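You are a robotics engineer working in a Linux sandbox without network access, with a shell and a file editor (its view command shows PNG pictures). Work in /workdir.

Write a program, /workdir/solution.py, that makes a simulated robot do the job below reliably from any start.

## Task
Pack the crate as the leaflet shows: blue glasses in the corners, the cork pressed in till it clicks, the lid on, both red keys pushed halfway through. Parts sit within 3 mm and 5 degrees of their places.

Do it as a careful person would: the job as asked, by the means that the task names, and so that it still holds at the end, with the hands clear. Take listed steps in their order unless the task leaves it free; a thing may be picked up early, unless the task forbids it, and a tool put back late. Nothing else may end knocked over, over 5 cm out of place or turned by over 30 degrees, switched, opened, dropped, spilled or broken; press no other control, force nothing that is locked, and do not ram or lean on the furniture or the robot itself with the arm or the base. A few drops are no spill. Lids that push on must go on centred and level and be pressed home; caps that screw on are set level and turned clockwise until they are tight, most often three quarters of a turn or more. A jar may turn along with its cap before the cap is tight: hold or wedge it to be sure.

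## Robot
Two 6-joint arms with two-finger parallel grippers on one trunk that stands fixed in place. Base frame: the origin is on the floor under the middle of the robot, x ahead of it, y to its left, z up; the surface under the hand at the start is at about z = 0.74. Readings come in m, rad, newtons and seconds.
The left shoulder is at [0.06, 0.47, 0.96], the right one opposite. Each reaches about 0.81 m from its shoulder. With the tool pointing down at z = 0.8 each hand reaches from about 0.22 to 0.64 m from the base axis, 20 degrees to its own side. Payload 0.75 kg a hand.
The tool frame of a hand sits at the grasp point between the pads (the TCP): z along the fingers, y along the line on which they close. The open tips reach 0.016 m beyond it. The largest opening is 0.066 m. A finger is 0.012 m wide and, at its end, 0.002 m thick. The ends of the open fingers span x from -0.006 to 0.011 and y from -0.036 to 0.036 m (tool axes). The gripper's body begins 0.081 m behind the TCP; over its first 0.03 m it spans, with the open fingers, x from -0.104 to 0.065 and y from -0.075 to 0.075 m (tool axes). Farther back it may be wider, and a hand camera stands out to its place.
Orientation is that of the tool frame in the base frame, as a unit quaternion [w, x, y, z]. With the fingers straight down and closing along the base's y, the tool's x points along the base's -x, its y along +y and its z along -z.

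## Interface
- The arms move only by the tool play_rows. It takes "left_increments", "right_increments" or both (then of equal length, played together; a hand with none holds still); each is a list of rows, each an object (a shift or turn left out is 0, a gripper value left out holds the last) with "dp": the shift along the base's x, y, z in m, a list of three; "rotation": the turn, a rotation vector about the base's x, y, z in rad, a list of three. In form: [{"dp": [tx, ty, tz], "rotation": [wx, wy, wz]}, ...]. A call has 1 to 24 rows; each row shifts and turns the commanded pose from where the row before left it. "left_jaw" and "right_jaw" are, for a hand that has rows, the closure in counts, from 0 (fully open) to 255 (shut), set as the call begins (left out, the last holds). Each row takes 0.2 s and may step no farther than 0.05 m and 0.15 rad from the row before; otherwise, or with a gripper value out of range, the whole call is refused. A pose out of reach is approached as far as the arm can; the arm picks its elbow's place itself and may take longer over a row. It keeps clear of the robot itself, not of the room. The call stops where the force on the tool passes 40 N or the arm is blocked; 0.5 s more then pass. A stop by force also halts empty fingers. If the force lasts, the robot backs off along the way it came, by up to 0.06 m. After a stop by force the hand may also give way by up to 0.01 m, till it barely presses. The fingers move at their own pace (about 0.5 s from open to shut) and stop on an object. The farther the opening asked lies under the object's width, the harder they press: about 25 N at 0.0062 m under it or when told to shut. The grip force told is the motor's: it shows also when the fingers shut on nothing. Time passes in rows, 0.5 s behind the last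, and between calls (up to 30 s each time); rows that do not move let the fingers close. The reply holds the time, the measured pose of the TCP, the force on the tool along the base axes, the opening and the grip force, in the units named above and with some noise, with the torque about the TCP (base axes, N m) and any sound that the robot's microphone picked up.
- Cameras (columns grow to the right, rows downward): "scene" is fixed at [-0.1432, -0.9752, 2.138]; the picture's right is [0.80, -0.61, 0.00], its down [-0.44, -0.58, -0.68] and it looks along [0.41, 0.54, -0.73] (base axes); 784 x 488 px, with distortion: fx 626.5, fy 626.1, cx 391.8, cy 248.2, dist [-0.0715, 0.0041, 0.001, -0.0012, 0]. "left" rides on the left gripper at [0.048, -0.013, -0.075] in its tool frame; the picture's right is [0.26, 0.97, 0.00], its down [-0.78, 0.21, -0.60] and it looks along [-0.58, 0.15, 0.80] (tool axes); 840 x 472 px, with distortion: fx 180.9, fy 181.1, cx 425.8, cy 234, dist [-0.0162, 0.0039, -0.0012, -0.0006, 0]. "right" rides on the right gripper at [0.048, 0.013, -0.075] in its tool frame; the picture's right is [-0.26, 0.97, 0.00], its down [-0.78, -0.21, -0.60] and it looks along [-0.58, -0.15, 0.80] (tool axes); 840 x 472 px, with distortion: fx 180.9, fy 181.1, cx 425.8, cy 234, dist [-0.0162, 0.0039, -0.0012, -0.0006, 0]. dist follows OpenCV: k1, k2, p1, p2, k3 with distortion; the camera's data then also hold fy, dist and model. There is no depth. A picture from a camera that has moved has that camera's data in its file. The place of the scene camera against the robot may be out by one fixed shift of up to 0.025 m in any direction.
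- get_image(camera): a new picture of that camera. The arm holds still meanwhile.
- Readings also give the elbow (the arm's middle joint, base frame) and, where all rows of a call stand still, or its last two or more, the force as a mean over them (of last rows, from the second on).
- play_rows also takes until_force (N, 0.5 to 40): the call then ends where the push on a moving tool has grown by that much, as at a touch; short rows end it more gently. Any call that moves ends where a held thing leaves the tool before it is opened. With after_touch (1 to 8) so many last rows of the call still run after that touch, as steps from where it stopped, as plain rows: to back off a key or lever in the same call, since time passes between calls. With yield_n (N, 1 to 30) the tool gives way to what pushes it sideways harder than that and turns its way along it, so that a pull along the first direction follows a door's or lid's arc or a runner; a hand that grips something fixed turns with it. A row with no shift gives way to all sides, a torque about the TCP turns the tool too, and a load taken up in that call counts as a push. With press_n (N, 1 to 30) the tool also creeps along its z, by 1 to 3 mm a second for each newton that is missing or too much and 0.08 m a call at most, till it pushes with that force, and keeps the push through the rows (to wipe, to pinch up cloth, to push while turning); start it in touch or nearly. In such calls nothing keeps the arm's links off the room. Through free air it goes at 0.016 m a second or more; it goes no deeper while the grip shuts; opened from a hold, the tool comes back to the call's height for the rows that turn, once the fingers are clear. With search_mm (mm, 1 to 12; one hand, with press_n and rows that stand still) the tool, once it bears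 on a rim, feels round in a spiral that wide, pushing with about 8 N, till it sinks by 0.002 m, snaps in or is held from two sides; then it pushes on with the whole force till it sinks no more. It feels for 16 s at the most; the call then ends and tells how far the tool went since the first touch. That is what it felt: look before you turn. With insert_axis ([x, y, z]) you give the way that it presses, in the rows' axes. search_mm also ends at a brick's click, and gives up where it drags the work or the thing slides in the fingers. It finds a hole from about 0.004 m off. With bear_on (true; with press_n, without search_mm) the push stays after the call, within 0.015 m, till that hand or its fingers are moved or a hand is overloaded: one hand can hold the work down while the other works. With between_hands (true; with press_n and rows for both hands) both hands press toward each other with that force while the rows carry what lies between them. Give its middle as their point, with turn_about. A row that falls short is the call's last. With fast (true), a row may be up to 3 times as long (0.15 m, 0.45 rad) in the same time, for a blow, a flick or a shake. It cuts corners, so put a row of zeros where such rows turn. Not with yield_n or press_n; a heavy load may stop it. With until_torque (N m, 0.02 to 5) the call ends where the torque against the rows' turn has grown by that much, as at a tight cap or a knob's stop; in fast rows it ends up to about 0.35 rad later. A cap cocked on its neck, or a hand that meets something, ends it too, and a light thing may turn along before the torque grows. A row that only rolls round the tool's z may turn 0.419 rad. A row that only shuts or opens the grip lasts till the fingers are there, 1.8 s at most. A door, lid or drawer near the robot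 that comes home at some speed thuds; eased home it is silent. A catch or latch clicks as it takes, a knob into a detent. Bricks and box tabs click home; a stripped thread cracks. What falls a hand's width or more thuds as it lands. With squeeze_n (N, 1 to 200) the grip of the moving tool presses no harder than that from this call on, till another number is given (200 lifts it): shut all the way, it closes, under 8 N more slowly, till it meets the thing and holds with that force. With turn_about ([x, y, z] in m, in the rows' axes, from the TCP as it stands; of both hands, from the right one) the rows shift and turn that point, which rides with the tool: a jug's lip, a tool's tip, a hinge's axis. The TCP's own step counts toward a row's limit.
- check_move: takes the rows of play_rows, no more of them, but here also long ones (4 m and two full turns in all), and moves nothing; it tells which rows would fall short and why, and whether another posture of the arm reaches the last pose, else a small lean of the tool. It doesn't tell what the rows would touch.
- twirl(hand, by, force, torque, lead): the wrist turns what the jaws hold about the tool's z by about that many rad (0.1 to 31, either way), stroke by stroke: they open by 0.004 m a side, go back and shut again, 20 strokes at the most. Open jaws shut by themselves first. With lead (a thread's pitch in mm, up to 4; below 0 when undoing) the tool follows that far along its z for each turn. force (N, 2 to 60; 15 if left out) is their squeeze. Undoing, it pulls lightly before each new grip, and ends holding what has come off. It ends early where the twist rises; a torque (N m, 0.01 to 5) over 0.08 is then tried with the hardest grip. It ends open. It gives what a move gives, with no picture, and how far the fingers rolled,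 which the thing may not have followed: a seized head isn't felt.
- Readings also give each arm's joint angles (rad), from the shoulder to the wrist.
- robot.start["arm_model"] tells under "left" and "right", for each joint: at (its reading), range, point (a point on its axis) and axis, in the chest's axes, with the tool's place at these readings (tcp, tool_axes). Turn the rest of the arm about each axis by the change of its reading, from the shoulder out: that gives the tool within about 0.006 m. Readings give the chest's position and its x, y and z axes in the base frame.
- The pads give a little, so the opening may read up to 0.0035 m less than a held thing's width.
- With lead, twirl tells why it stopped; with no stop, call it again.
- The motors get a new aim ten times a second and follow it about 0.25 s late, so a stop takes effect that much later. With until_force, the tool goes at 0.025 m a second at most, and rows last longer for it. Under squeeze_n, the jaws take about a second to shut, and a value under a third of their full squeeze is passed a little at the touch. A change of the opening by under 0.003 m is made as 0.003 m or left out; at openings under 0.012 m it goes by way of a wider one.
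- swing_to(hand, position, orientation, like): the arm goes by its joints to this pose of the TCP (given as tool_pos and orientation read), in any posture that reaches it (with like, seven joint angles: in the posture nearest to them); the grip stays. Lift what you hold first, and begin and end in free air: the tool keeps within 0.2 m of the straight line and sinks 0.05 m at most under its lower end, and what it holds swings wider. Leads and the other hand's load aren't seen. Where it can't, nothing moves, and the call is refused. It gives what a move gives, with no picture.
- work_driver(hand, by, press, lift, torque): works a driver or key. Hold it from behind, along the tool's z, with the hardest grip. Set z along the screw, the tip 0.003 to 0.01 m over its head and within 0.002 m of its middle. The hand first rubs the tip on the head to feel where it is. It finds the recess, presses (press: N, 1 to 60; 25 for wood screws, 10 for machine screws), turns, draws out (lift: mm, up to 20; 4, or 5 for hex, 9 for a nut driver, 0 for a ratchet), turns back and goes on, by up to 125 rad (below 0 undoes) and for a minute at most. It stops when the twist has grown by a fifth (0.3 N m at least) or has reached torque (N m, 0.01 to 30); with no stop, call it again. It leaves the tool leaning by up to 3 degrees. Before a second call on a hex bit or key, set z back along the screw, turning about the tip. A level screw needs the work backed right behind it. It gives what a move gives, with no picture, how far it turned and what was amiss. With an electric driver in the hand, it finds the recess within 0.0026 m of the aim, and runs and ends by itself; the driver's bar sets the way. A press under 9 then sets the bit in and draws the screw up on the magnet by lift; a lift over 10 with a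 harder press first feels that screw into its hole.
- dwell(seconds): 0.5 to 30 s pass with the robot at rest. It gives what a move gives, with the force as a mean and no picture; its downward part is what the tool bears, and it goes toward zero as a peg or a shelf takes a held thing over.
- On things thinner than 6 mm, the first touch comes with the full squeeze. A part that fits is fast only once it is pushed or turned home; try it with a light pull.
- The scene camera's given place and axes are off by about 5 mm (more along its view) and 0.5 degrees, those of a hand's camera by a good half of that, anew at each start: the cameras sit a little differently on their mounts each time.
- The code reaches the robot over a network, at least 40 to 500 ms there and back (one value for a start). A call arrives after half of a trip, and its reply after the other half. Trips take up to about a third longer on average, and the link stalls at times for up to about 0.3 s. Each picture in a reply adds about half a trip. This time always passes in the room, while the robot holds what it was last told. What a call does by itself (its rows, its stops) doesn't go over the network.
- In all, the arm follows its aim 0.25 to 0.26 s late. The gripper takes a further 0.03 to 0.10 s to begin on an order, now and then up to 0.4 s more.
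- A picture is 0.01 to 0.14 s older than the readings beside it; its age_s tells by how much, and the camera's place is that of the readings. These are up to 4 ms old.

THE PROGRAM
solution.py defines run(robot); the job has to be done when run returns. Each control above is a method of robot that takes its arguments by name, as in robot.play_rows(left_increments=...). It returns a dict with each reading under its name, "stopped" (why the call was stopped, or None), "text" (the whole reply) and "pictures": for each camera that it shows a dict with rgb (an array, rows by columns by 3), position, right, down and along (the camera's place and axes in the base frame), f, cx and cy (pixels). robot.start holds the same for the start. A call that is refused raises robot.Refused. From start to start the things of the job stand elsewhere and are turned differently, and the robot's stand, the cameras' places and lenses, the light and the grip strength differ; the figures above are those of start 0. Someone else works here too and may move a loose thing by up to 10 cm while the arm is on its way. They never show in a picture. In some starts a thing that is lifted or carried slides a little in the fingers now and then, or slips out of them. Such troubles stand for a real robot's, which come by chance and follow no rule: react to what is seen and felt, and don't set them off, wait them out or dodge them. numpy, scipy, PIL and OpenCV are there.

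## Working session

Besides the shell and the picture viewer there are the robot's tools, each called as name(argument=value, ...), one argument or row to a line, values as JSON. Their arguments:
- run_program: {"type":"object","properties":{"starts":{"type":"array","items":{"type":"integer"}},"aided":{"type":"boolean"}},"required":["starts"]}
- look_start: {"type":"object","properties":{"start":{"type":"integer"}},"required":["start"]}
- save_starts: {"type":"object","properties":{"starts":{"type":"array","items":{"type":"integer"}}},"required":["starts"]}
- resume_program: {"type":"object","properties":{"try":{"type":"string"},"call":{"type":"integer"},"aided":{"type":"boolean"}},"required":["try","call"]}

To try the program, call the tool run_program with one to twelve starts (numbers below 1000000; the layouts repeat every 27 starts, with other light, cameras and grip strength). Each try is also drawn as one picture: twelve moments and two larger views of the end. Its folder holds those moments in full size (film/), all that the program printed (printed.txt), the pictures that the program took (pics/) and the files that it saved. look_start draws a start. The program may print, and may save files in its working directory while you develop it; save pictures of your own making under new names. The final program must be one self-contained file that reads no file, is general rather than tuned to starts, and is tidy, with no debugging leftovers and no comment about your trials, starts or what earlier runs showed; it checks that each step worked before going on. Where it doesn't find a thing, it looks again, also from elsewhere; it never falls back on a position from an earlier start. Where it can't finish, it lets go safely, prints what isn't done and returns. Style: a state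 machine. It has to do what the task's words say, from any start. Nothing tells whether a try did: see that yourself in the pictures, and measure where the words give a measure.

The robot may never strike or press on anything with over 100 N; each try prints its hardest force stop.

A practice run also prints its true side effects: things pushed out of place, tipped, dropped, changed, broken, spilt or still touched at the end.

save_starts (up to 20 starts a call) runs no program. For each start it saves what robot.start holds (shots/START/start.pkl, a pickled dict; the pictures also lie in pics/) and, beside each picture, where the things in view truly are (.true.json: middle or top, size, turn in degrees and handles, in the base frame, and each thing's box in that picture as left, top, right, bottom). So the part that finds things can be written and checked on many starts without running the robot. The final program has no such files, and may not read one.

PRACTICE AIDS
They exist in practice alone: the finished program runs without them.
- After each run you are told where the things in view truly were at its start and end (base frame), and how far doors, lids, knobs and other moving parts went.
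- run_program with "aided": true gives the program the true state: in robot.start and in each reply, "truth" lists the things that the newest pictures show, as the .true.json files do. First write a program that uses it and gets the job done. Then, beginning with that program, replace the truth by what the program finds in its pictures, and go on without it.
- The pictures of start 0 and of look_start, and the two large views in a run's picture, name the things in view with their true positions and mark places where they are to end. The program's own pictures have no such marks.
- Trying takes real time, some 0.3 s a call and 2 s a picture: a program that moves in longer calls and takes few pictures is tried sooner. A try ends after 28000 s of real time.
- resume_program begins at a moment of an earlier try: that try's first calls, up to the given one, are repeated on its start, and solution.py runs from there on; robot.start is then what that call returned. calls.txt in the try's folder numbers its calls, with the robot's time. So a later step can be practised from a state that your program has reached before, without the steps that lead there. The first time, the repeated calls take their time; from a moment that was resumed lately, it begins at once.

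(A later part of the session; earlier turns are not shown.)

```bash
cd /workdir; awk '$1>=414 && $1<=800' runs/017_start43/log.txt | grep -v "watcher\|track rack\|track lid\|track crate\|track key" | cut -c1-175
```

```text
 414 110 1050   compare 67/141 77/622 [-0.4 -1.8 -0.3 0.3 0.8 0.1] [0.5 -0.2 0.7 0.2 0.2 -0.0] [0.0 0.0 0.0 0.0 0.0 0.0]
 414 110 1050   check blue glass True [-0.4 -1.9 -1.0 0.1 0.6 0.0]
 414 110 1050   TRUE blue cordial glass [-55.0 -57.0 43.0] yaw 86.0 tilt 0 crate [5.6 -0.7 -0.3]
 414 110 1050 take orange glass right 2.0 [478.0 -82.4 777.0] lean 20 stretch 0.526 to [305.9 52.3 747.5]
 418 111 1060   track orange glass 0.7 tint 0.64 100 [0.4 1.6 1.3] [0.5 0.8 -0.0]
 420 112 1064   track orange glass 0.68 tint 0.68 246 [-0.0 0.1 -0.3] [0.0 0.0 0.0]
 423 112 1071   shut [0.1 0.8 1.2 -0.0 -0.0 0.2] opening 40.6
 425 112 1075 trouble: the right arm was stopped: stopped in row 4 (right hand): the held thing left the tool; the commanded pose is now the measured one
 440 116 1116   track orange glass 0.53 tint 0.95 181 [0.9 -0.2 0.8] [-0.4 -0.1 0.0]
 440 116 1116   track orange glass 0.63 tint 0.91 131 [1.7 0.3 0.0] [-0.0 -0.0 0.0]
 440 116 1116   track orange glass 0.59 tint 0.96 202 [0.5 0.5 -1.1] [-1.1 0.7 -0.0]
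 440 116 1116 found orange glass 0.61 0.93 [478.8 -71.3 778.1] 1
 440 116 1116 take orange glass right 1.9 [478.8 -71.3 778.1] lean 19 stretch 0.532 to [307.7 46.5 746.4]
 443 117 1127   track orange glass 0.67 tint 0.64 106 [0.8 0.1 0.1] [-0.8 -0.1 0.0]
 445 118 1130   track orange glass 0.67 tint 0.68 246 [-0.3 0.0 -0.2] [-0.2 0.1 -0.0]
 448 118 1137   shut [-0.5 0.5 1.3 -0.5 0.1 0.6] opening 40.6
 453 119 1151   compare 67/169 76/363 [5.2 0.6 11.8 -2.6 -0.8 0.7] [-0.2 3.9 1.5 0.6 0.4 0.6] [0.0 0.0 0.0 0.0 0.0 0.0]
 456 120 1158   compare 73/153 77/471 [0.0 -0.0 -0.1 -0.1 0.3 0.1] [-0.2 -0.3 0.4 0.2 0.2 0.1] [0.0 0.0 0.0 0.0 0.0 0.0]
 459 120 1165   seated [-0.2 0.7 0.7 -0.5 0.3 0.0] [-1.7 -4.1 -0.1] 40.6
 462 121 1170   compare 70/127 77/470 [-0.5 -1.9 0.3 -0.3 -0.2 -0.0] [0.4 -0.2 0.6 0.3 0.2 -0.1] [0.0 0.0 0.0 0.0 0.0 0.0]
 462 121 1170   check orange glass True [-1.1 -1.0 -0.6 -0.6 -0.3 -0.0]
 462 121 1170   TRUE orange cordial glass [-1.1 53.0 43.0] yaw -50.0 tilt 0 crate [5.9 -2.1 -0.4]
 462 121 1170 take orange glass right 0.0 [478.8 -147.9 777.9] lean 10 stretch 0.507 to [361.9 -3.6 747.5]
 467 122 1183   track orange glass 0.69 tint 0.68 100 [-0.9 0.3 -1.0] [0.2 0.7 -0.0]
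 469 123 1186   track orange glass 0.69 tint 0.68 247 [-0.0 0.4 0.9] [0.1 0.2 0.0]
 473 123 1195   shut [0.0 0.8 -0.3 -0.0 0.3 0.0] opening 40.2
 478 124 1207   compare 62/180 77/379 [0.4 0.0 1.0 0.0 -0.7 -0.1] [0.4 0.5 0.1 0.1 0.2 0.2] [0.0 0.0 0.0 0.0 0.0 0.0]
 481 125 1215   compare 68/164 77/379 [0.1 0.0 -0.1 -0.4 0.1 0.1] [-0.5 -0.2 0.7 0.1 0.0 0.0] [0.0 0.0 0.0 0.0 0.0 0.0]
 484 125 1222   seated [1.4 1.3 0.5 -0.3 1.0 0.1] [-2.6 -3.5 -0.1] 40.6
 487 126 1226   compare 68/143 79/450 [-0.6 -1.0 -0.1 -0.3 0.3 -0.2] [0.3 -0.2 0.6 0.1 -0.0 -0.1] [0.0 0.0 0.0 0.0 0.0 0.0]
 487 126 1226   check orange glass True [0.5 0.5 -0.8 -0.4 0.3 -0.0]
 487 126 1226   TRUE orange cordial glass [55.0 0.0 43.0] yaw -87.0 tilt 0 crate [5.8 -1.7 -0.3]
 487 126 1226 take orange glass right 3.1 [479.2 -214.9 777.3] lean 19 stretch 0.477 to [307.5 -58.7 747.5]
 491 127 1236   track orange glass 0.67 tint 0.76 100 [-2.2 -1.0 0.1] [-0.2 0.1 -0.0]
 493 128 1239   track orange glass 0.65 tint 0.84 247 [-0.2 -0.2 0.4] [-0.2 -0.0 0.0]
 497 128 1248   shut [0.7 -1.0 0.1 0.3 -0.2 0.0] opening 40.6
 502 129 1262   compare 63/178 76/324 [-2.0 -0.2 0.5 0.6 -0.6 -0.3] [3.0 0.8 0.6 0.1 -0.1 0.0] [0.0 0.0 0.0 0.0 0.0 0.0]
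 505 130 1269   compare 70/176 76/413 [0.4 0.2 -0.6 0.1 -0.1 -0.1] [-0.9 0.5 0.6 0.0 0.2 0.1] [0.0 0.0 0.0 0.0 0.0 0.0]
 508 130 1276   seated [0.2 -1.8 0.5 -0.2 -0.0 0.1] [-0.3 -1.4 3.0] 40.6
 511 131 1281   compare 73/165 78/444 [1.7 -0.6 0.7 0.3 0.6 0.1] [0.1 -0.2 0.6 0.1 0.1 -0.1] [0.0 0.0 0.0 0.0 0.0 0.0]
 511 131 1281   check orange glass True [1.8 -2.3 0.2 0.2 0.5 -0.0]
 511 131 1281   TRUE orange cordial glass [2.0 -58.0 43.0] yaw 30.0 tilt 0 crate [7.9 -0.4 -0.3]
 511 131 1281 take orange glass left 8.5 [311.4 -59.6 782.7] lean 20 stretch 0.571 to [309.6 -57.4 747.5]
 518 132 1302   track orange glass 0.66 tint 0.52 111 [-1.3 -0.2 -1.1] [0.1 0.3 -0.0]
 518 132 1302 take orange glass right 3.0 [478.6 -280.7 777.2] lean 19 stretch 0.441 to [309.6 -57.4 747.5]
 523 133 1319   track orange glass 0.64 tint 0.76 100 [-1.7 -0.8 -0.2] [0.1 -0.5 0.0]
 525 134 1322   track orange glass 0.63 tint 0.83 247 [-0.2 0.5 0.4] [0.4 0.1 0.0]
 530 134 1333   shut [-0.4 -0.2 0.1 0.1 -0.1 0.1] opening 38.6
 535 135 1347   compare 63/172 78/306 [-2.7 -0.2 -0.7 -0.1 -3.0 -0.1] [0.8 -0.3 0.1 -0.1 -0.1 -0.0] [0.0 0.0 0.0 0.0 0.0 0.0]
 537 135 1354 trouble: the right arm was stopped: stopped in row 10 (right hand): the force on the tool passed its limit at 42 N (the readings are from after the stop); the co
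 544 137 1375   track orange glass 0.64 tint 0.62 188 [-0.2 -1.8 -0.1] [0.0 0.2 0.0]
 551 137 1401   down [0.1 -0.7 -0.3 -0.4 0.6 -0.4] 37.8 [-0.4 0.5 0.0]
 554 138 1406   track orange glass 0.64 tint 0.91 182 [8.3 -12.9 -1.2] [-0.5 -0.2 -0.0]
 554 138 1406   TRUE orange cordial glass [303.0 -62.0 783.0] -53.0 0
 554 138 1406 take orange glass right 11.3 [309.4 -61.9 781.6] lean 29 stretch 0.513 to [308.7 -57.5 747.5]
 560 139 1423   track orange glass 0.74 tint 0.64 133 [2.4 0.3 1.6] [-0.1 -0.5 -0.0]
 562 140 1426   track orange glass 0.73 tint 0.77 303 [-0.1 -0.0 -0.1] [0.0 -0.1 -0.0]
 566 140 1435   shut [-0.6 0.6 0.8 0.4 0.4 0.1] opening 39.8
 572 141 1451   compare 62/179 75/360 [1.5 -0.0 -1.4 0.5 -0.3 -0.1] [-1.5 -0.5 0.1 0.1 -0.3 0.1] [0.0 0.0 0.0 0.0 0.0 0.0]
 575 142 1458   compare 72/32 70/489 [-1.0 0.6 1.1 0.2 -1.7 -0.1] [-0.7 0.2 0.7 0.1 0.1 0.0] [0.0 0.0 0.0 0.0 0.0 0.0]
 578 142 1464   seated [1.1 0.0 0.5 1.5 -0.4 0.2] [-0.8 -0.4 0.1] 39.8
 581 143 1469   compare 72/43 72/547 [-1.0 -3.2 -0.7 0.7 0.6 0.2] [0.4 -0.1 0.4 0.2 0.1 -0.1] [0.0 0.0 0.0 0.0 0.0 0.0]
 581 143 1469   check orange glass True [-0.2 -3.1 -0.9 0.5 0.5 -0.0]
 581 143 1469   TRUE orange cordial glass [-0.0 -60.0 43.0] yaw -9.0 tilt 0 crate [5.3 -0.5 -0.3]
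 581 143 1469 take orange glass right 4.9 [338.2 -212.6 773.8] lean 1 stretch 0.388 to [306.9 -57.5 747.5]
 585 144 1478   track orange glass 0.66 tint 0.57 122 [-0.5 0.9 1.2] [-0.3 0.7 -0.0]
 587 145 1482   track orange glass 0.65 tint 0.61 289 [-0.0 0.6 -1.2] [0.1 0.2 -0.0]
 591 145 1491   shut [-0.7 -0.2 0.8 -0.1 -0.4 0.2] opening 40.2
 592 145 1494 trouble: the right arm was stopped: stopped in row 7 (right hand): the held thing left the tool; the commanded pose is now the measured one
 615 153 1551   track orange glass 0.69 tint 0.7 106 [1.0 -0.4 1.2] [0.5 -0.6 -0.0]
 615 153 1551 found orange glass 0.54 0.92 [337.6 -210.0 774.4] 1
 615 153 1551 found key 0.77 0.99 [334.1 253.4 746.3] 1
 615 153 1551 take orange glass right 11.6 [308.6 -61.2 782.3] lean 29 stretch 0.509 to [308.1 -57.2 747.1]
 618 154 1563   track orange glass 0.76 tint 0.76 126 [1.5 -0.5 0.8] [-0.8 0.6 0.0]
 620 155 1566   track orange glass 0.75 tint 0.85 298 [-0.2 -0.0 0.5] [-0.1 -0.0 0.0]
 625 155 1578   shut [-0.4 0.4 0.8 0.4 0.4 -0.5] opening 40.6
 631 156 1593   compare 63/183 77/376 [1.6 -0.2 -0.9 1.0 0.2 -0.4] [-0.6 -0.4 0.5 -0.1 -0.1 0.2] [0.0 0.0 0.0 0.0 0.0 0.0]
 634 157 1600   compare 71/48 71/514 [1.6 0.1 -2.7 0.3 1.1 -0.2] [-1.1 0.0 0.9 0.1 0.1 0.0] [0.0 0.0 0.0 0.0 0.0 0.0]
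 646 157 1623   seated [1.2 1.6 1.1 -2.2 -0.6 0.1] [-0.5 1.3 10.0] 40.6
 649 158 1628   compare 65/70 72/572 [-1.2 -0.9 1.5 1.3 0.7 0.1] [0.3 -0.3 0.6 0.2 0.1 -0.1] [0.0 0.0 0.0 0.0 0.0 0.0]
 649 158 1628   check orange glass True [-0.3 1.0 1.1 1.1 0.6 -0.0]
 649 158 1628   TRUE orange cordial glass [-0.9 -50.0 43.0] yaw -54.0 tilt 0 crate [5.0 -0.6 -0.4]
 649 158 1628 take orange glass right 0.1 [337.6 -210.0 774.4] lean 1 stretch 0.391 to [251.0 -3.2 747.5]
 654 159 1642   track orange glass 0.68 tint 0.53 122 [-1.1 -1.1 0.5] [-0.5 0.2 0.0]
 656 160 1646   track orange glass 0.67 tint 0.57 288 [-0.0 0.2 -1.1] [-0.2 -0.1 0.0]
 661 160 1657   shut [-0.9 -0.4 0.9 0.2 -0.5 0.2] opening 38.2
 665 161 1666   compare 64/166 70/444 [-1.3 -0.1 -0.8 0.2 -1.0 0.1] [1.1 -0.6 0.1 0.0 -0.2 0.0] [0.0 0.0 0.0 0.0 0.0 0.0]
 668 162 1673   compare 67/166 71/422 [0.1 0.1 -0.1 -0.3 0.2 0.1] [-0.7 0.1 0.7 0.5 -0.0 0.1] [0.0 0.0 0.0 0.0 0.0 0.0]
 673 162 1684   seated [1.1 1.0 0.3 -0.1 0.1 -0.0] [-1.7 -2.5 4.7] 38.2
 676 163 1689   compare 70/157 74/539 [-0.7 -1.7 0.4 0.1 0.7 0.1] [0.1 -0.6 0.5 0.3 0.1 -0.0] [0.0 0.0 0.0 0.0 0.0 0.0]
 676 163 1689   check orange glass True [0.3 -0.3 -0.2 -0.2 0.6 -0.0]
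 676 163 1689   TRUE card divider [-28.0 -0.5 29.0] yaw 0.0 tilt 0 crate [5.6 -0.8 -0.3]
 682 165 1707   compare 64/82 78/504 67/94 77/489 [1.1 0.0 0.5 0.4 1.2 -0.0] [0.9 0.4 0.2 0.1 0.0 0.0] [-0.1 -0.1 0.2 -0.1 0.2 0.0]
 682 165 1707   check blue glass True [-0.2 -1.7 -1.1 -0.8 1.6 -0.0]
 682 165 1707   compare 68/93 78/498 73/58 77/487 [0.0 -0.2 -0.1 -0.3 0.1 0.0] [0.0 -0.1 0.2 0.1 -0.0 -0.0] [-0.1 -0.1 0.2 -0.0 0.1 0.0]
 682 165 1707   check blue glass True [0.4 -0.6 -0.3 -0.5 0.3 0.0]
 682 165 1707   compare 66/116 78/498 57/103 78/489 [-0.1 0.1 0.9 0.5 0.3 0.0] [-0.0 -0.1 0.2 0.1 -0.0 0.0] [-0.1 -0.1 0.2 0.0 0.1 0.1]
 682 165 1707   check blue glass True [-0.3 0.7 1.3 -0.9 -1.1 -0.0]
 682 165 1707   compare 74/50 78/496 71/91 77/487 [-2.6 0.1 0.3 0.7 -0.6 -0.0] [-0.1 -0.1 0.2 0.1 -0.0 -0.0] [-0.2 -0.1 0.2 0.0 0.0 0.0]
 682 165 1707   check blue glass True [-2.9 -1.7 -0.8 0.7 0.0 0.0]
 682 165 1707   compare 70/94 78/497 72/94 78/486 [0.0 -0.0 -0.2 0.5 1.2 -0.0] [-0.0 -0.1 0.3 0.1 -0.0 0.0] [-0.1 -0.1 0.3 -0.0 0.1 0.0]
 682 165 1707   check orange glass True [0.6 0.5 -1.2 0.1 1.5 0.0]
 682 165 1707   compare 62/96 79/492 61/102 78/492 [-0.9 4.2 0.2 -2.1 0.2 0.0] [-0.0 -0.1 0.2 0.1 -0.0 0.0] [-0.2 -0.2 0.2 0.1 0.1 0.0]
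 682 165 1707   check orange glass True [-1.2 5.2 1.1 -1.1 0.9 -0.0]
 682 165 1707   compare 81/82 79/491 79/84 78/492 [-0.4 -0.3 0.7 -0.1 -0.0 -0.0] [-0.0 -0.1 0.2 0.1 -0.0 0.0] [-0.1 -0.1 0.2 0.0 0.1 0.1]
 682 165 1707   check corked flask True [-0.5 0.9 1.7 -0.2 -0.1 -0.0]
 682 165 1707   compare 67/79 79/490 61/78 78/493 [-0.3 -0.8 0.3 -0.9 0.9 -0.0] [-0.0 -0.1 0.2 0.1 -0.0 -0.0] [-0.1 -0.1 0.2 0.0 0.1 0.0]
 682 165 1707   check orange glass True [-1.4 -1.8 -0.5 -1.5 0.5 -0.0]
 682 165 1707   compare 64/108 79/489 62/108 78/492 [-0.7 0.0 0.1 0.3 0.9 -0.0] [-0.0 -0.1 0.3 0.0 -0.1 -0.0] [-0.2 -0.1 0.3 -0.0 0.0 0.0]
 682 165 1707   check orange glass True [-0.4 -0.3 -0.3 0.0 1.6 -0.0]
 682 165 1707 take orange glass left 5.3 [306.9 -52.2 783.6] lean 20 stretch 0.516 to [308.2 -57.4 747.5]
 685 166 1716   track orange glass 0.68 tint 0.52 121 [1.0 1.6 -1.2] [0.9 -0.2 -0.0]
 687 167 1720   track orange glass 0.66 tint 0.48 258 [0.3 0.2 -0.3] [0.2 -0.3 0.0]
 693 167 1733   shut [-0.1 -1.0 -0.4 0.2 -0.4 -0.1] opening 39.8
 699 168 1744   compare 63/194 78/314 [-0.5 -0.2 0.0 0.5 0.2 -0.0] [0.2 0.0 -1.0 0.1 -0.1 0.0] [0.0 0.0 0.0 0.0 0.0 0.0]
 700 168 1748   short left 9 True [308.6 -58.9 904.2]
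 701 168 1751   short left 9 True [308.7 -59.4 835.0]
 702 169 1751   compare 70/194 73/330 [0.1 -0.0 -0.1 -0.1 0.2 0.0] [-0.0 1.0 -0.8 -0.2 -0.3 -0.2] [0.0 0.0 0.0 0.0 0.0 0.0]
 709 169 1765   seated [0.3 -0.8 0.6 -0.6 -0.2 -0.3] [0.4 0.1 2.8] 39.8
 712 170 1770   compare 68/178 72/390 [-0.1 -0.5 -0.5 0.1 0.6 0.1] [-0.2 -0.2 -0.8 -0.2 -0.1 -0.0] [0.0 0.0 0.0 0.0 0.0 0.0]
 712 170 1770   check orange glass True [0.5 -0.9 0.1 0.3 0.7 0.0]
 712 170 1770   TRUE orange cordial glass [0.0 -56.0 43.0] yaw -55.0 tilt 0 crate [7.0 0.1 -0.5]
 712 170 1770 take blue glass right 0.6 [250.6 -59.2 781.7] lean 11 stretch 0.445 to [253.5 -57.4 747.5]
 718 171 1789   track blue glass 0.66 tint 0.51 119 [-1.5 -1.0 0.5] [0.8 0.4 0.0]
 720 172 1792   track blue glass 0.67 tint 0.53 273 [-0.0 -0.1 0.3] [-0.1 -0.1 -0.0]
 725 172 1804   shut [-0.1 0.1 0.7 0.3 0.0 -0.1] opening 39.4
 726 172 1807 trouble: the right arm was stopped: stopped in row 11 (right hand): the held thing left the tool; the commanded pose is now the measured one
 742 176 1852 found blue glass 0.6 0.64 [248.9 -62.1 782.3] 1
 742 176 1852 take blue glass right 0.5 [248.9 -62.1 782.3] lean 11 stretch 0.442 to [253.6 -57.8 746.8]
 745 177 1862   track blue glass 0.65 tint 0.5 115 [-1.5 -1.0 -0.1] [0.2 0.1 0.0]
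 747 178 1865   track blue glass 0.71 tint 0.51 262 [0.2 -0.6 0.3] [-0.3 -0.2 0.0]
 753 178 1878   shut [0.4 0.1 0.6 -0.4 0.3 0.2] opening 39.4
 758 179 1890   compare 65/172 80/278 [-1.3 -0.1 -0.2 0.1 0.6 -0.3] [-0.4 0.5 1.5 0.3 -0.1 0.2] [0.0 0.0 0.0 0.0 0.0 0.0]
 761 180 1898   compare 70/173 79/258 [0.2 0.0 -0.4 0.1 -0.0 0.0] [-1.1 -0.1 1.1 -0.1 0.2 0.0] [0.0 0.0 0.0 0.0 0.0 0.0]
 765 180 1906   seated [1.2 -0.7 -0.2 0.7 0.3 -0.2] [0.9 0.9 0.8] 39.4
 768 181 1910   compare 68/146 76/304 [-0.4 -0.8 0.3 -0.2 0.8 0.1] [0.6 -0.1 1.0 0.1 0.1 -0.1] [0.0 0.0 0.0 0.0 0.0 0.0]
 768 181 1910   check blue glass True [0.3 -1.4 -0.7 -0.3 0.7 -0.0]
 768 181 1910   TRUE blue cordial glass [-55.0 -55.0 43.0] yaw -5.0 tilt 0 crate [5.9 1.4 -0.3]
 775 183 1931   compare 68/81 78/502 67/94 77/513 [0.5 -1.0 0.6 0.1 0.3 -0.0] [0.6 -0.9 0.6 0.1 -0.1 -0.0] [-0.2 0.1 1.0 0.0 0.0 0.0]
 775 183 1931   check blue glass True [-0.4 -1.8 -1.3 -0.8 2.0 -0.0]
 775 183 1931   compare 70/87 78/501 78/57 78/497 [-0.1 -0.5 0.1 -0.5 -0.1 0.0] [-0.1 -0.1 0.6 0.1 -0.1 0.0] [-0.2 0.1 1.1 0.1 -0.0 0.0]
 775 183 1931   check blue glass True [0.4 -1.1 -0.8 -1.1 0.3 0.0]
 775 183 1931   compare 69/114 78/501 52/97 78/498 [-0.2 -0.1 0.2 0.2 0.3 -0.0] [-0.2 -0.1 0.6 0.1 -0.2 0.0] [-0.3 0.1 1.1 0.0 -0.0 0.0]
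 775 183 1931   check blue glass True [-0.4 0.6 0.8 -0.7 -0.7 -0.0]
 775 183 1931   compare 71/94 78/500 69/94 78/497 [0.1 -0.2 0.2 0.1 -0.0 -0.0] [-0.2 -0.1 0.6 0.1 -0.1 -0.0] [-0.2 0.1 1.1 0.0 -0.0 0.0]
 775 183 1931   check orange glass True [0.7 0.4 -1.9 0.2 1.6 0.0]
 775 183 1931   compare 60/99 78/507 67/87 78/498 [-0.1 0.4 0.1 0.7 -0.6 -0.0] [-0.1 -0.1 0.6 0.1 -0.1 0.0] [-0.3 0.1 1.1 0.0 -0.0 0.0]
 775 183 1931   check orange glass True [0.5 -0.5 -0.4 0.9 0.2 -0.0]
 775 183 1931   compare 81/82 78/502 83/80 78/501 [-0.1 -0.3 0.4 0.2 -0.1 0.0] [-0.1 -0.1 0.6 0.1 -0.1 -0.0] [-0.2 0.1 1.1 0.0 0.0 0.0]
 775 183 1931   check corked flask True [-0.5 0.7 1.4 -0.1 -0.1 -0.0]
 775 183 1931   compare 65/79 78/501 60/79 78/502 [-0.2 -0.3 0.6 -0.1 0.1 -0.0] [-0.1 -0.1 0.6 0.1 0.0 -0.0] [-0.2 0.1 1.0 0.0 0.2 0.0]
 775 183 1931   check orange glass True [-1.5 -2.0 -0.6 -1.7 0.6 -0.0]
 775 183 1931   compare 63/102 79/512 59/102 78/507 [0.2 -0.4 0.3 -0.2 -0.4 0.0] [0.0 -0.0 0.6 0.1 -0.2 0.0] [-0.3 0.1 1.1 0.0 -0.1 0.0]
 775 183 1931   check orange glass True [-0.2 -0.6 -0.5 -0.3 1.3 -0.0]
 775 183 1931   compare 74/55 79/508 73/88 78/507 [-0.1 0.6 0.3 1.4 -0.5 -0.0] [-0.2 -0.1 0.6 0.1 -0.2 -0.0] [-0.3 0.1 1.1 0.1 -0.1 0.0]
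 775 183 1931   check blue glass True [0.4 -0.7 -0.8 1.0 0.3 0.0]
 775 183 1931 take lid right 5.2 [726.2 -184.0 755.7] lean 44 stretch 0.588 to [307.6 -2.4 821.0]
 779 184 1948 take lid right 5.7 [727.7 -184.1 755.7] lean 48 stretch 0.58 to [307.6 -2.4 821.0]
 789 186 1969   shut [-0.4 -0.8 -0.5 0.1 -0.0 0.3] opening 19.5
 790 186 1972   short right 13 True [717.6 -184.6 785.7]
 795 188 1985   compare 69/257 0/0 0/0 78/160 [0.9 1.0 -1.1 0.5 0.0 0.1] [0.0 -0.2 -0.2 0.2 -0.0 0.2] [-0.0 0.1 0.1 -0.1 0.0 -0.1]
 798 190 1990   compare 69/255 0/0 84/25 78/154 [-0.1 -0.0 0.1 -0.1 0.0 -0.0] [-0.1 -0.2 0.6 0.4 -0.1 0.0] [-0.1 0.1 1.1 -0.1 0.0 0.0]
```

```bash
cd /workdir && wc -l src/*.py && free -m && ls runs | tail -20
```

```text
    95 src/a_head.py
   106 src/b_shape.py
   266 src/c_view.py
   119 src/d_models.py
   223 src/e_arm.py
    67 src/f_calib.py
   199 src/g_world.py
   289 src/h_plan.py
   221 src/i_scout.py
   436 src/j_job.py
  2021 total
               total        used        free      shared  buff/cache   available
Mem:            3984         352        3385          13         475        3632
Swap:              0           0           0
015_start0
015_start1
015_start17
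015_start20
016_start0
016_start10
016_start17
016_start9
017_start41
017_start42
017_start43
017_start45
017_start46
017_start47
017_start48
017_start49
017_start50
017_start51
017_start52
017_start53
```

```bash
cd /workdir && cat src/a_head.py src/b_shape.py src/d_models.py
```

```text
"""Packs the crate of the cordial set as its leaflet shows."""
from collections import namedtuple
from copy import copy
from functools import cached_property, lru_cache
from itertools import product

import cv2
import numpy as np
from scipy.optimize import least_squares
from scipy.spatial import ConvexHull, cKDTree
from scipy.spatial.transform import Rotation

MM = 1e-3
DEG = np.pi / 180
TABLE = 0.74
HANDS = ("left", "right")
EX, EY, EZ = np.eye(3)


class Trouble(Exception):
    """A step did not work; the state machine decides what follows."""


# ---------------------------------------------------------------- geometry


def turn(vector):
    """Rotation matrix of a rotation vector."""
    return cv2.Rodrigues(np.asarray(vector, float))[0]


def turn_of(matrix):
    """Rotation vector of a rotation matrix."""
    return Rotation.from_matrix(matrix[:3, :3]).as_rotvec()


def frame(position=(0, 0, 0), rotation=None):
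    pose = np.eye(4)
    pose[:3, 3] = position
    if rotation is not None:
        pose[:3, :3] = rotation
    return pose


def flat(x, y, z=TABLE, yaw=0.0):
    """Pose of an upright thing."""
    return frame((x, y, z), turn(yaw * EZ))


def inverse(pose):
    back = pose[:3, :3].T
    return frame(-back @ pose[:3, 3], back)


def apply(pose, points):
    return np.asarray(points) @ pose[:3, :3].T + pose[:3, 3]


def nudge(step):
    """Pose of six numbers: a shift and a rotation vector."""
    return frame(step[:3], turn(step[3:6]))


def shifted(pose, shift):
    return frame(pose[:3, 3] + shift, pose[:3, :3])


def difference(pose, other):
    """Shift and turn, in the outer axes, that lead from `other` to `pose`."""
    return np.r_[pose[:3, 3] - other[:3, 3], turn_of(pose[:3, :3] @ other[:3, :3].T)]


def stepped(pose, step):
    """The pose after a shift and a turn about its own origin, in the outer axes."""
    return frame(pose[:3, 3] + step[:3], turn(step[3:6]) @ pose[:3, :3])


def yaw_of(pose):
    return np.arctan2(pose[1, 0], pose[0, 0])


def tilt_of(pose):
    return np.arccos(np.clip(pose[2, 2], -1, 1))


def wrap(angle, period=2 * np.pi):
    return (angle + period / 2) % period - period / 2


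def unit(vector):
    return vector / np.maximum(np.linalg.norm(vector, axis=-1, keepdims=True), 1e-12)


def size(vector):
    return float(np.linalg.norm(vector))
# ---------------------------------------------------------------- shapes


def box(xs, ys, zs):
    return np.array(list(product(xs, ys, zs)), float)


def loop(points):
    return [(a, b) for a, b in zip(points, [*points[1:], points[0]])]


def rectangle(x, y, z, centre=(0, 0)):
    return [(centre[0] + a * x, centre[1] + b * y, z) for a, b in ((1, 1), (-1, 1), (-1, -1), (1, -1))]


def circle(radius, z, count=24):
    angles = np.arange(count) * 2 * np.pi / count
    return np.c_[radius * np.cos(angles), radius * np.sin(angles), np.full(count, z)]


def stack(*loops):
    """The edges of a solid through loops with equally many corners."""
    return [edge for points in loops for edge in loop(points)] + [pair for a, b in zip(loops, loops[1:]) for pair in zip(a, b)]


class Shape:
    """A rigid thing, given in millimetres: convex solids, and the edges that show in a picture."""

    def __init__(self, solids, edges=(), opaque=True):
        self.corners = [np.array(solid, float) * MM for solid in solids]
        self.hulls = [ConvexHull(corners) for corners in self.corners]
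        faces = [np.unique(hull.equations.round(7), axis=0) for hull in self.hulls]
        most = max(len(f) for f in faces)
        self.faces = np.array([f[np.arange(most) % len(f)] for f in faces])
        self.edges = np.array(edges, float).reshape(-1, 2, 3) * MM
        self.opaque = opaque
        self.vertices = np.concatenate(self.corners)
        self.low, self.high = self.vertices.min(0), self.vertices.max(0)
        self.middle = (self.low + self.high) / 2
        self.radius = np.linalg.norm(self.vertices - self.middle, axis=1).max()

    def outline(self, eye):
        """The edges to look for from a point of view."""
        return self.edges

    def hides(self, eye, points, margin):
        """Which of the points are out of sight behind the solids, grown by the margin."""
        rays, middle = points - eye, self.middle - eye
        nearest = (rays @ middle / (rays * rays).sum(1)).clip(0, 1)
        close = np.linalg.norm(nearest[:, None] * rays - middle, axis=1) < self.radius + abs(margin)
        if close.any():
            normals, offsets = self.faces[..., :3], self.faces[..., 3]
            start = normals @ eye + offsets - margin
            slope = (rays[close] @ normals.reshape(-1, 3).T).reshape(-1, *start.shape)
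            crossing = -start / np.where(np.abs(slope) < 1e-12, 1e-12, slope)
            entry = np.where(slope < 0, crossing, 0).max(2).clip(0)
            leave = np.where(slope >= 0, crossing, 1).min(2).clip(max=1)
            close[close] = (entry < leave).any(1)
        return close

    def distance(self, points):
        """A lower bound of each point's distance from the solids; negative inside."""
        heights = (points @ self.faces[..., :3].reshape(-1, 3).T).reshape(len(points), *self.faces.shape[:2])
        return (heights + self.faces[..., 3]).max(2).min(1)

    @cached_property
    def wire(self):
        """Points every few millimetres along the creases of the solids."""
        points = [self.vertices]
        for hull in self.hulls:
            for face, (corners, beside) in enumerate(zip(hull.simplices, hull.neighbors)):
                for k, other in enumerate(beside):
                    if other > face and hull.equations[face, :3] @ hull.equations[other, :3] < 0.99:
                        a, b = hull.points[np.delete(corners, k)]
                        points.append(np.linspace(a, b, int(size(b - a) / (5 * MM)) + 2)[1:-1])
        points = np.concatenate(points)
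        return points[np.unique((points / (2 * MM)).round(), axis=0, return_index=True)[1]]

    @cached_property
    def cloud(self):
        """Points spread through the solids, and points spread round them."""
        random = np.random.default_rng(0)
        inner = random.uniform(self.low, self.high, (3000, 3))
        rim = 4 * MM + 0.15 * self.radius
        outer = random.uniform(self.low - rim, self.high + rim, (600, 3))
        return inner[self.distance(inner) < -0.5 * MM][:70], outer[self.distance(outer) > 0]


class Round(Shape):
    """A thing turned on a lathe: runs of (radius, height) that each make a convex solid, and rings."""

    def __init__(self, runs, rings, opaque=True):
        solids = [np.concatenate([circle(*point, 12) for point in run]) for run in runs]
        super().__init__(solids, [edge for ring in rings for edge in loop(circle(*ring))], opaque)
        self.flanks = np.array([pair for run in runs for pair in zip(run, run[1:])], float) * MM

    def outline(self, eye):
        radii, heights = self.flanks[..., 0], self.flanks[..., 1]
        taper = (radii[:, 1] - radii[:, 0]) / (heights[:, 1] - heights[:, 0])
        cosine = (radii[:, 0] + taper * (eye[2] - heights[:, 0])) / max(size(eye[:2]), 1e-6)
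        radii = radii * (abs(cosine) < 1)[:, None]
        sides = []
        for sign in (-1, 1):
            angle = (np.arctan2(eye[1], eye[0]) + sign * np.arccos(cosine.clip(-1, 1)))[:, None]
            sides.append(np.dstack([radii * np.cos(angle), radii * np.sin(angle), np.where(radii > 0, heights, self.middle[2])]))
        return np.concatenate([self.edges, *sides])
# ---------------------------------------------------------------- the things, in millimetres

FLOOR, WALL_TOP, POST_SHOULDER, LID_TOP, POST_TOP = 7.5, 51.0, 81.0, 89.0, 115.7
PITCH, TENON, CORK_SEAT = 55.0, 94.5, 49.2
BOARD, RAIL_TOP, RACK_SLOTS, TRAY_FLOOR = 8.0, 22.7, -11.6 + 34 * np.arange(4), 4.0


def crate_shape():
    """Origin under its middle; the posts stand on its y axis."""
    wall, chamfer, hole = WALL_TOP, POST_TOP - 4.2, 106.3
    solids = [box((-90, 90), (-90, 90), (0, FLOOR))]
    edges = stack(rectangle(90, 90, 0), rectangle(90, 90, wall)) + stack(rectangle(81, 81, FLOOR), rectangle(81, 81, wall))
    for a, b in product((-1, 1), repeat=2):
        for at in (b * PITCH / 2 - 1.9, b * PITCH / 2 + 1.9):
            edges += [((81 * a, at, 10), (81 * a, at, 46)), ((at, 81 * a, 10), (at, 81 * a, 46))]
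        near, far = (30 * a, 90 * b), (30 * a, 99 * b)
        edges += loop([(*far, 0), (*far, POST_SHOULDER), (*near, POST_SHOULDER), (*near, wall)])[:3]
        for y in (90 * b, 99 * b):
            edges += [((15 * a, y, POST_SHOULDER), (30 * a, y, POST_SHOULDER)), ((15 * a, y, POST_SHOULDER), (15 * a, y, chamfer))]
    for b in (-1, 1):
        post, top = (90 * b, 99 * b), rectangle(13, 2.5, POST_TOP, (0, TENON * b))
        solids += [box((-90, 90), (81 * b, 90 * b), (0, wall)), box((81 * b, 90 * b), (-90, 90), (0, wall)),
                   box((-30, 30), post, (0, POST_SHOULDER)), box((-15, 15), post, (0, LID_TOP)),
                   box((-15, -6.4), post, (0, chamfer)), box((6.4, 15), post, (0, chamfer)),
                   [*box((-15, 15), post, (hole, chamfer)), *top]]
        edges += loop(top) + [((-30, 99 * b, 0), (30, 99 * b, 0))]
        for y in post:
            edges += loop([(-6.4, y, LID_TOP), (6.4, y, LID_TOP), (6.4, y, hole), (-6.4, y, hole)]) + [((-15, y, chamfer), (15, y, chamfer))]
    return Shape(solids, edges)


def divider_shape(slots_up):
    """Origin under its middle; it runs along its y axis."""
    half = [(23.8, 42), (25.7, 35), (25.7, 20.5), (29.3, 20.5), (29.3, 35), (31.2, 42), (81.5, 42), (84, 35), (84, 7), (81.5, 0)]
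    profile = [(y, z if slots_up else 42 - z) for y, z in half + [(-y, z) for y, z in half[::-1]]]
    faces = [[(x, y, z) for y, z in profile] for x in (-1.5, 1.5)]
    return Shape([faces[0] + faces[1]], loop(faces[0]) + loop(faces[1]))


def rack_shape():
    """Origin under the middle of its board; the rails run along its y axis."""
    solids, edges = [box((-103.5, 103.5), (-109, 109), (0, BOARD))], stack(rectangle(103.5, 109, 0), rectangle(103.5, 109, BOARD))
    for x, b in product(RACK_SLOTS, (-1, 1)):
        solids.append(box((x + 2.4 * b, x + 8 * b), (-70, 70), (BOARD, RAIL_TOP)))
        edges += loop(rectangle(2.8, 70, RAIL_TOP, (x + 5.2 * b, 0))) + [((x + 8 * b, -70, BOARD), (x + 8 * b, 70, BOARD))]
    return Shape(solids, edges)


def lid_shape():
    """Origin under its middle; the slots lie on its y axis."""
    edges = stack(rectangle(90.2, 112.2, 0), rectangle(90.2, 112.2, 7.8)) + stack(rectangle(49.8, 8.8, 8), rectangle(49.6, 8.6, 33.6))
    for b in (-1, 1):
        edges += loop(rectangle(15.8, 5.2, 7.8, (0, TENON * b)))
    return Shape([box((-90, 90), (-112, 112), (0, 7.8)), box((-49.6, 49.6), (-8.6, 8.6), (0, 33.6))], edges)


def key_shape():
    """Origin at its middle; it runs along its y axis."""
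    loops = [[(a * x, y, b * z) for a, b in ((1, 1), (-1, 1), (-1, -1), (1, -1))]
             for x, y, z in ((4, -27, 6), (6, -20, 8), (6, 20, 8), (4, 27, 6))]
    return Shape([np.concatenate(loops)], stack(*loops))


def leaflet_shape():
    """Origin at the middle of its foot; it leans back along its x axis."""
    sheet = [(height * np.sin(0.5), y, 1 + height * np.cos(0.5)) for y, height in ((-210, 0), (210, 0), (210, 297), (-210, 297))]
    return Shape([sheet + [(145, y, z) for y in (-210, 210) for z in (0, 260)]], loop(sheet))


def joined(parts):
    """One shape of several, each with a pose."""
    return Shape([apply(pose, corners) / MM for shape, pose in parts for corners in shape.corners],
                 np.concatenate([apply(pose, shape.edges) / MM for shape, pose in parts]))


CRATE, RACK, LID, KEY, LEAFLET = crate_shape(), rack_shape(), lid_shape(), key_shape(), leaflet_shape()
TRAY = Shape([box((70 * a, 73 * a), (-140, 140), (0, 12)) for a in (-1, 1)] + [box((-73, 73), (137 * a, 140 * a), (0, 12)) for a in (-1, 1)]
             + [box((-73, 73), (-140, 140), (0, TRAY_FLOOR))])
SLOTS_UP, SLOTS_DOWN = divider_shape(True), divider_shape(False)
FLASK = Round([[(23.3, 0), (23.3, 34.5), (12.4, 46)], [(12.4, 46), (12.4, 57.2)]], [(23.3, 0), (23.3, 34.5), (12.4, 57.2), (9.4, 57.2)])
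CORKED = Round([[(23.3, 0), (23.3, 34.5), (12.4, 46)], [(12.4, 46), (12.4, 69.2)]], [(23.3, 0), (23.3, 34.5), (12.4, 57.2), (12.4, 69.2)])
CORK = Round([[(8, 0), (8.8, 8)], [(12.4, 8), (12.4, 20)]], [(8, 0), (12.4, 8), (12.4, 20)])
GLASS = Round([[(18, 0), (21.2, 70)]], [(21.2, 70), (18.9, 70), (15, 7.8), (18, 0)], opaque=False)

FINGER_POINTS = np.array([
    (10.8, -0.3, 14.8), (-1.1, -0.4, 15.1), (-23.7, 5.7, -48.4), (8.5, 1.8, 14.7), (19.3, 24.2, -38.4), (2.3, 1.5, -2.5),
    (-16.6, 6.6, -56.0), (10.4, 5.6, -43.8), (15.0, 7.1, -56.0), (18.8, 7.8, -59.0), (18.8, 7.8, -70.4), (19.2, 25.9, -59.1),
    (19.0, 26.1, -70.4), (-18.1, 7.1, -60.0), (-18.1, 7.0, -70.5), (12.0, 7.6, -62.3), (0.2, 7.4, -62.3), (-11.4, 7.2, -62.3)])
KNUCKLE = np.array([(24 + 6.5 * np.cos(a), y, -52.5 + 7 * np.sin(a)) for a in np.arange(10) * np.pi / 5 for y in (7, 26.5)])
BLADE = np.array([*box((-1.5, 11), (0, 2), (15.5,)), (21.5, 5, -38), (21.5, 25, -38), (-26, 6, -50), *box((-32,), (9, 26), (-52,)),
                  *box((-22, 21), (8, 26), (-72,))])
PAD = np.array([5, 0, 12]) * MM
HAND_BODY = Shape([box((-24, 18), (-76, 76), (-98, -70)), box((-42, 31), (-25, 25), (-145, -90)), box((18, 66), (-24, 24), (-94, -71)),
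                   [*box((-112, -42), (-23, 23), (-140,)), (-112, 23, -100), (-112, -23, -100), *box((-100, -58), (-23, 23), (-94,))],
                   box((-36, 36), (-36, 36), (-225, -145))])


def both_fingers(points, opening):
    """The points of the finger on the +y side, and their mirror image, at an opening in metres."""
    points = np.asarray(points, float) + (0, opening / MM / 2, 0)
    return [points, points * (1, -1, 1)]


def finger_marks(points=FINGER_POINTS):
    """The fingers' edges and screw holes that their own camera sees."""
    edges = [points[[a, b]] for a, b in ((0, 1), (1, 2), (3, 4), (5, 6), (5, 7), (6, 8), (9, 10), (11, 12), (13, 14))]
    return edges + [edge for centre in points[15:] for edge in loop(centre + circle(1.15, 0, 6)[:, [0, 2, 1]])]


@lru_cache(maxsize=None)
def fingers(millimetres):
    """Both fingers at an opening, as solids."""
    return Shape(both_fingers(BLADE, millimetres * MM) + both_fingers(KNUCKLE, millimetres * MM))


def marked_fingers(opening, points=FINGER_POINTS):
    """Both fingers at an opening, with the marks by which the camera's mounting is measured."""
    solids = both_fingers(KNUCKLE * (0.95, 1, 1), opening) + both_fingers(box((-17, 19), (8.6, 25), (-70, -60)), opening)
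    return Shape(solids, np.concatenate(both_fingers(finger_marks(points), opening)))
```

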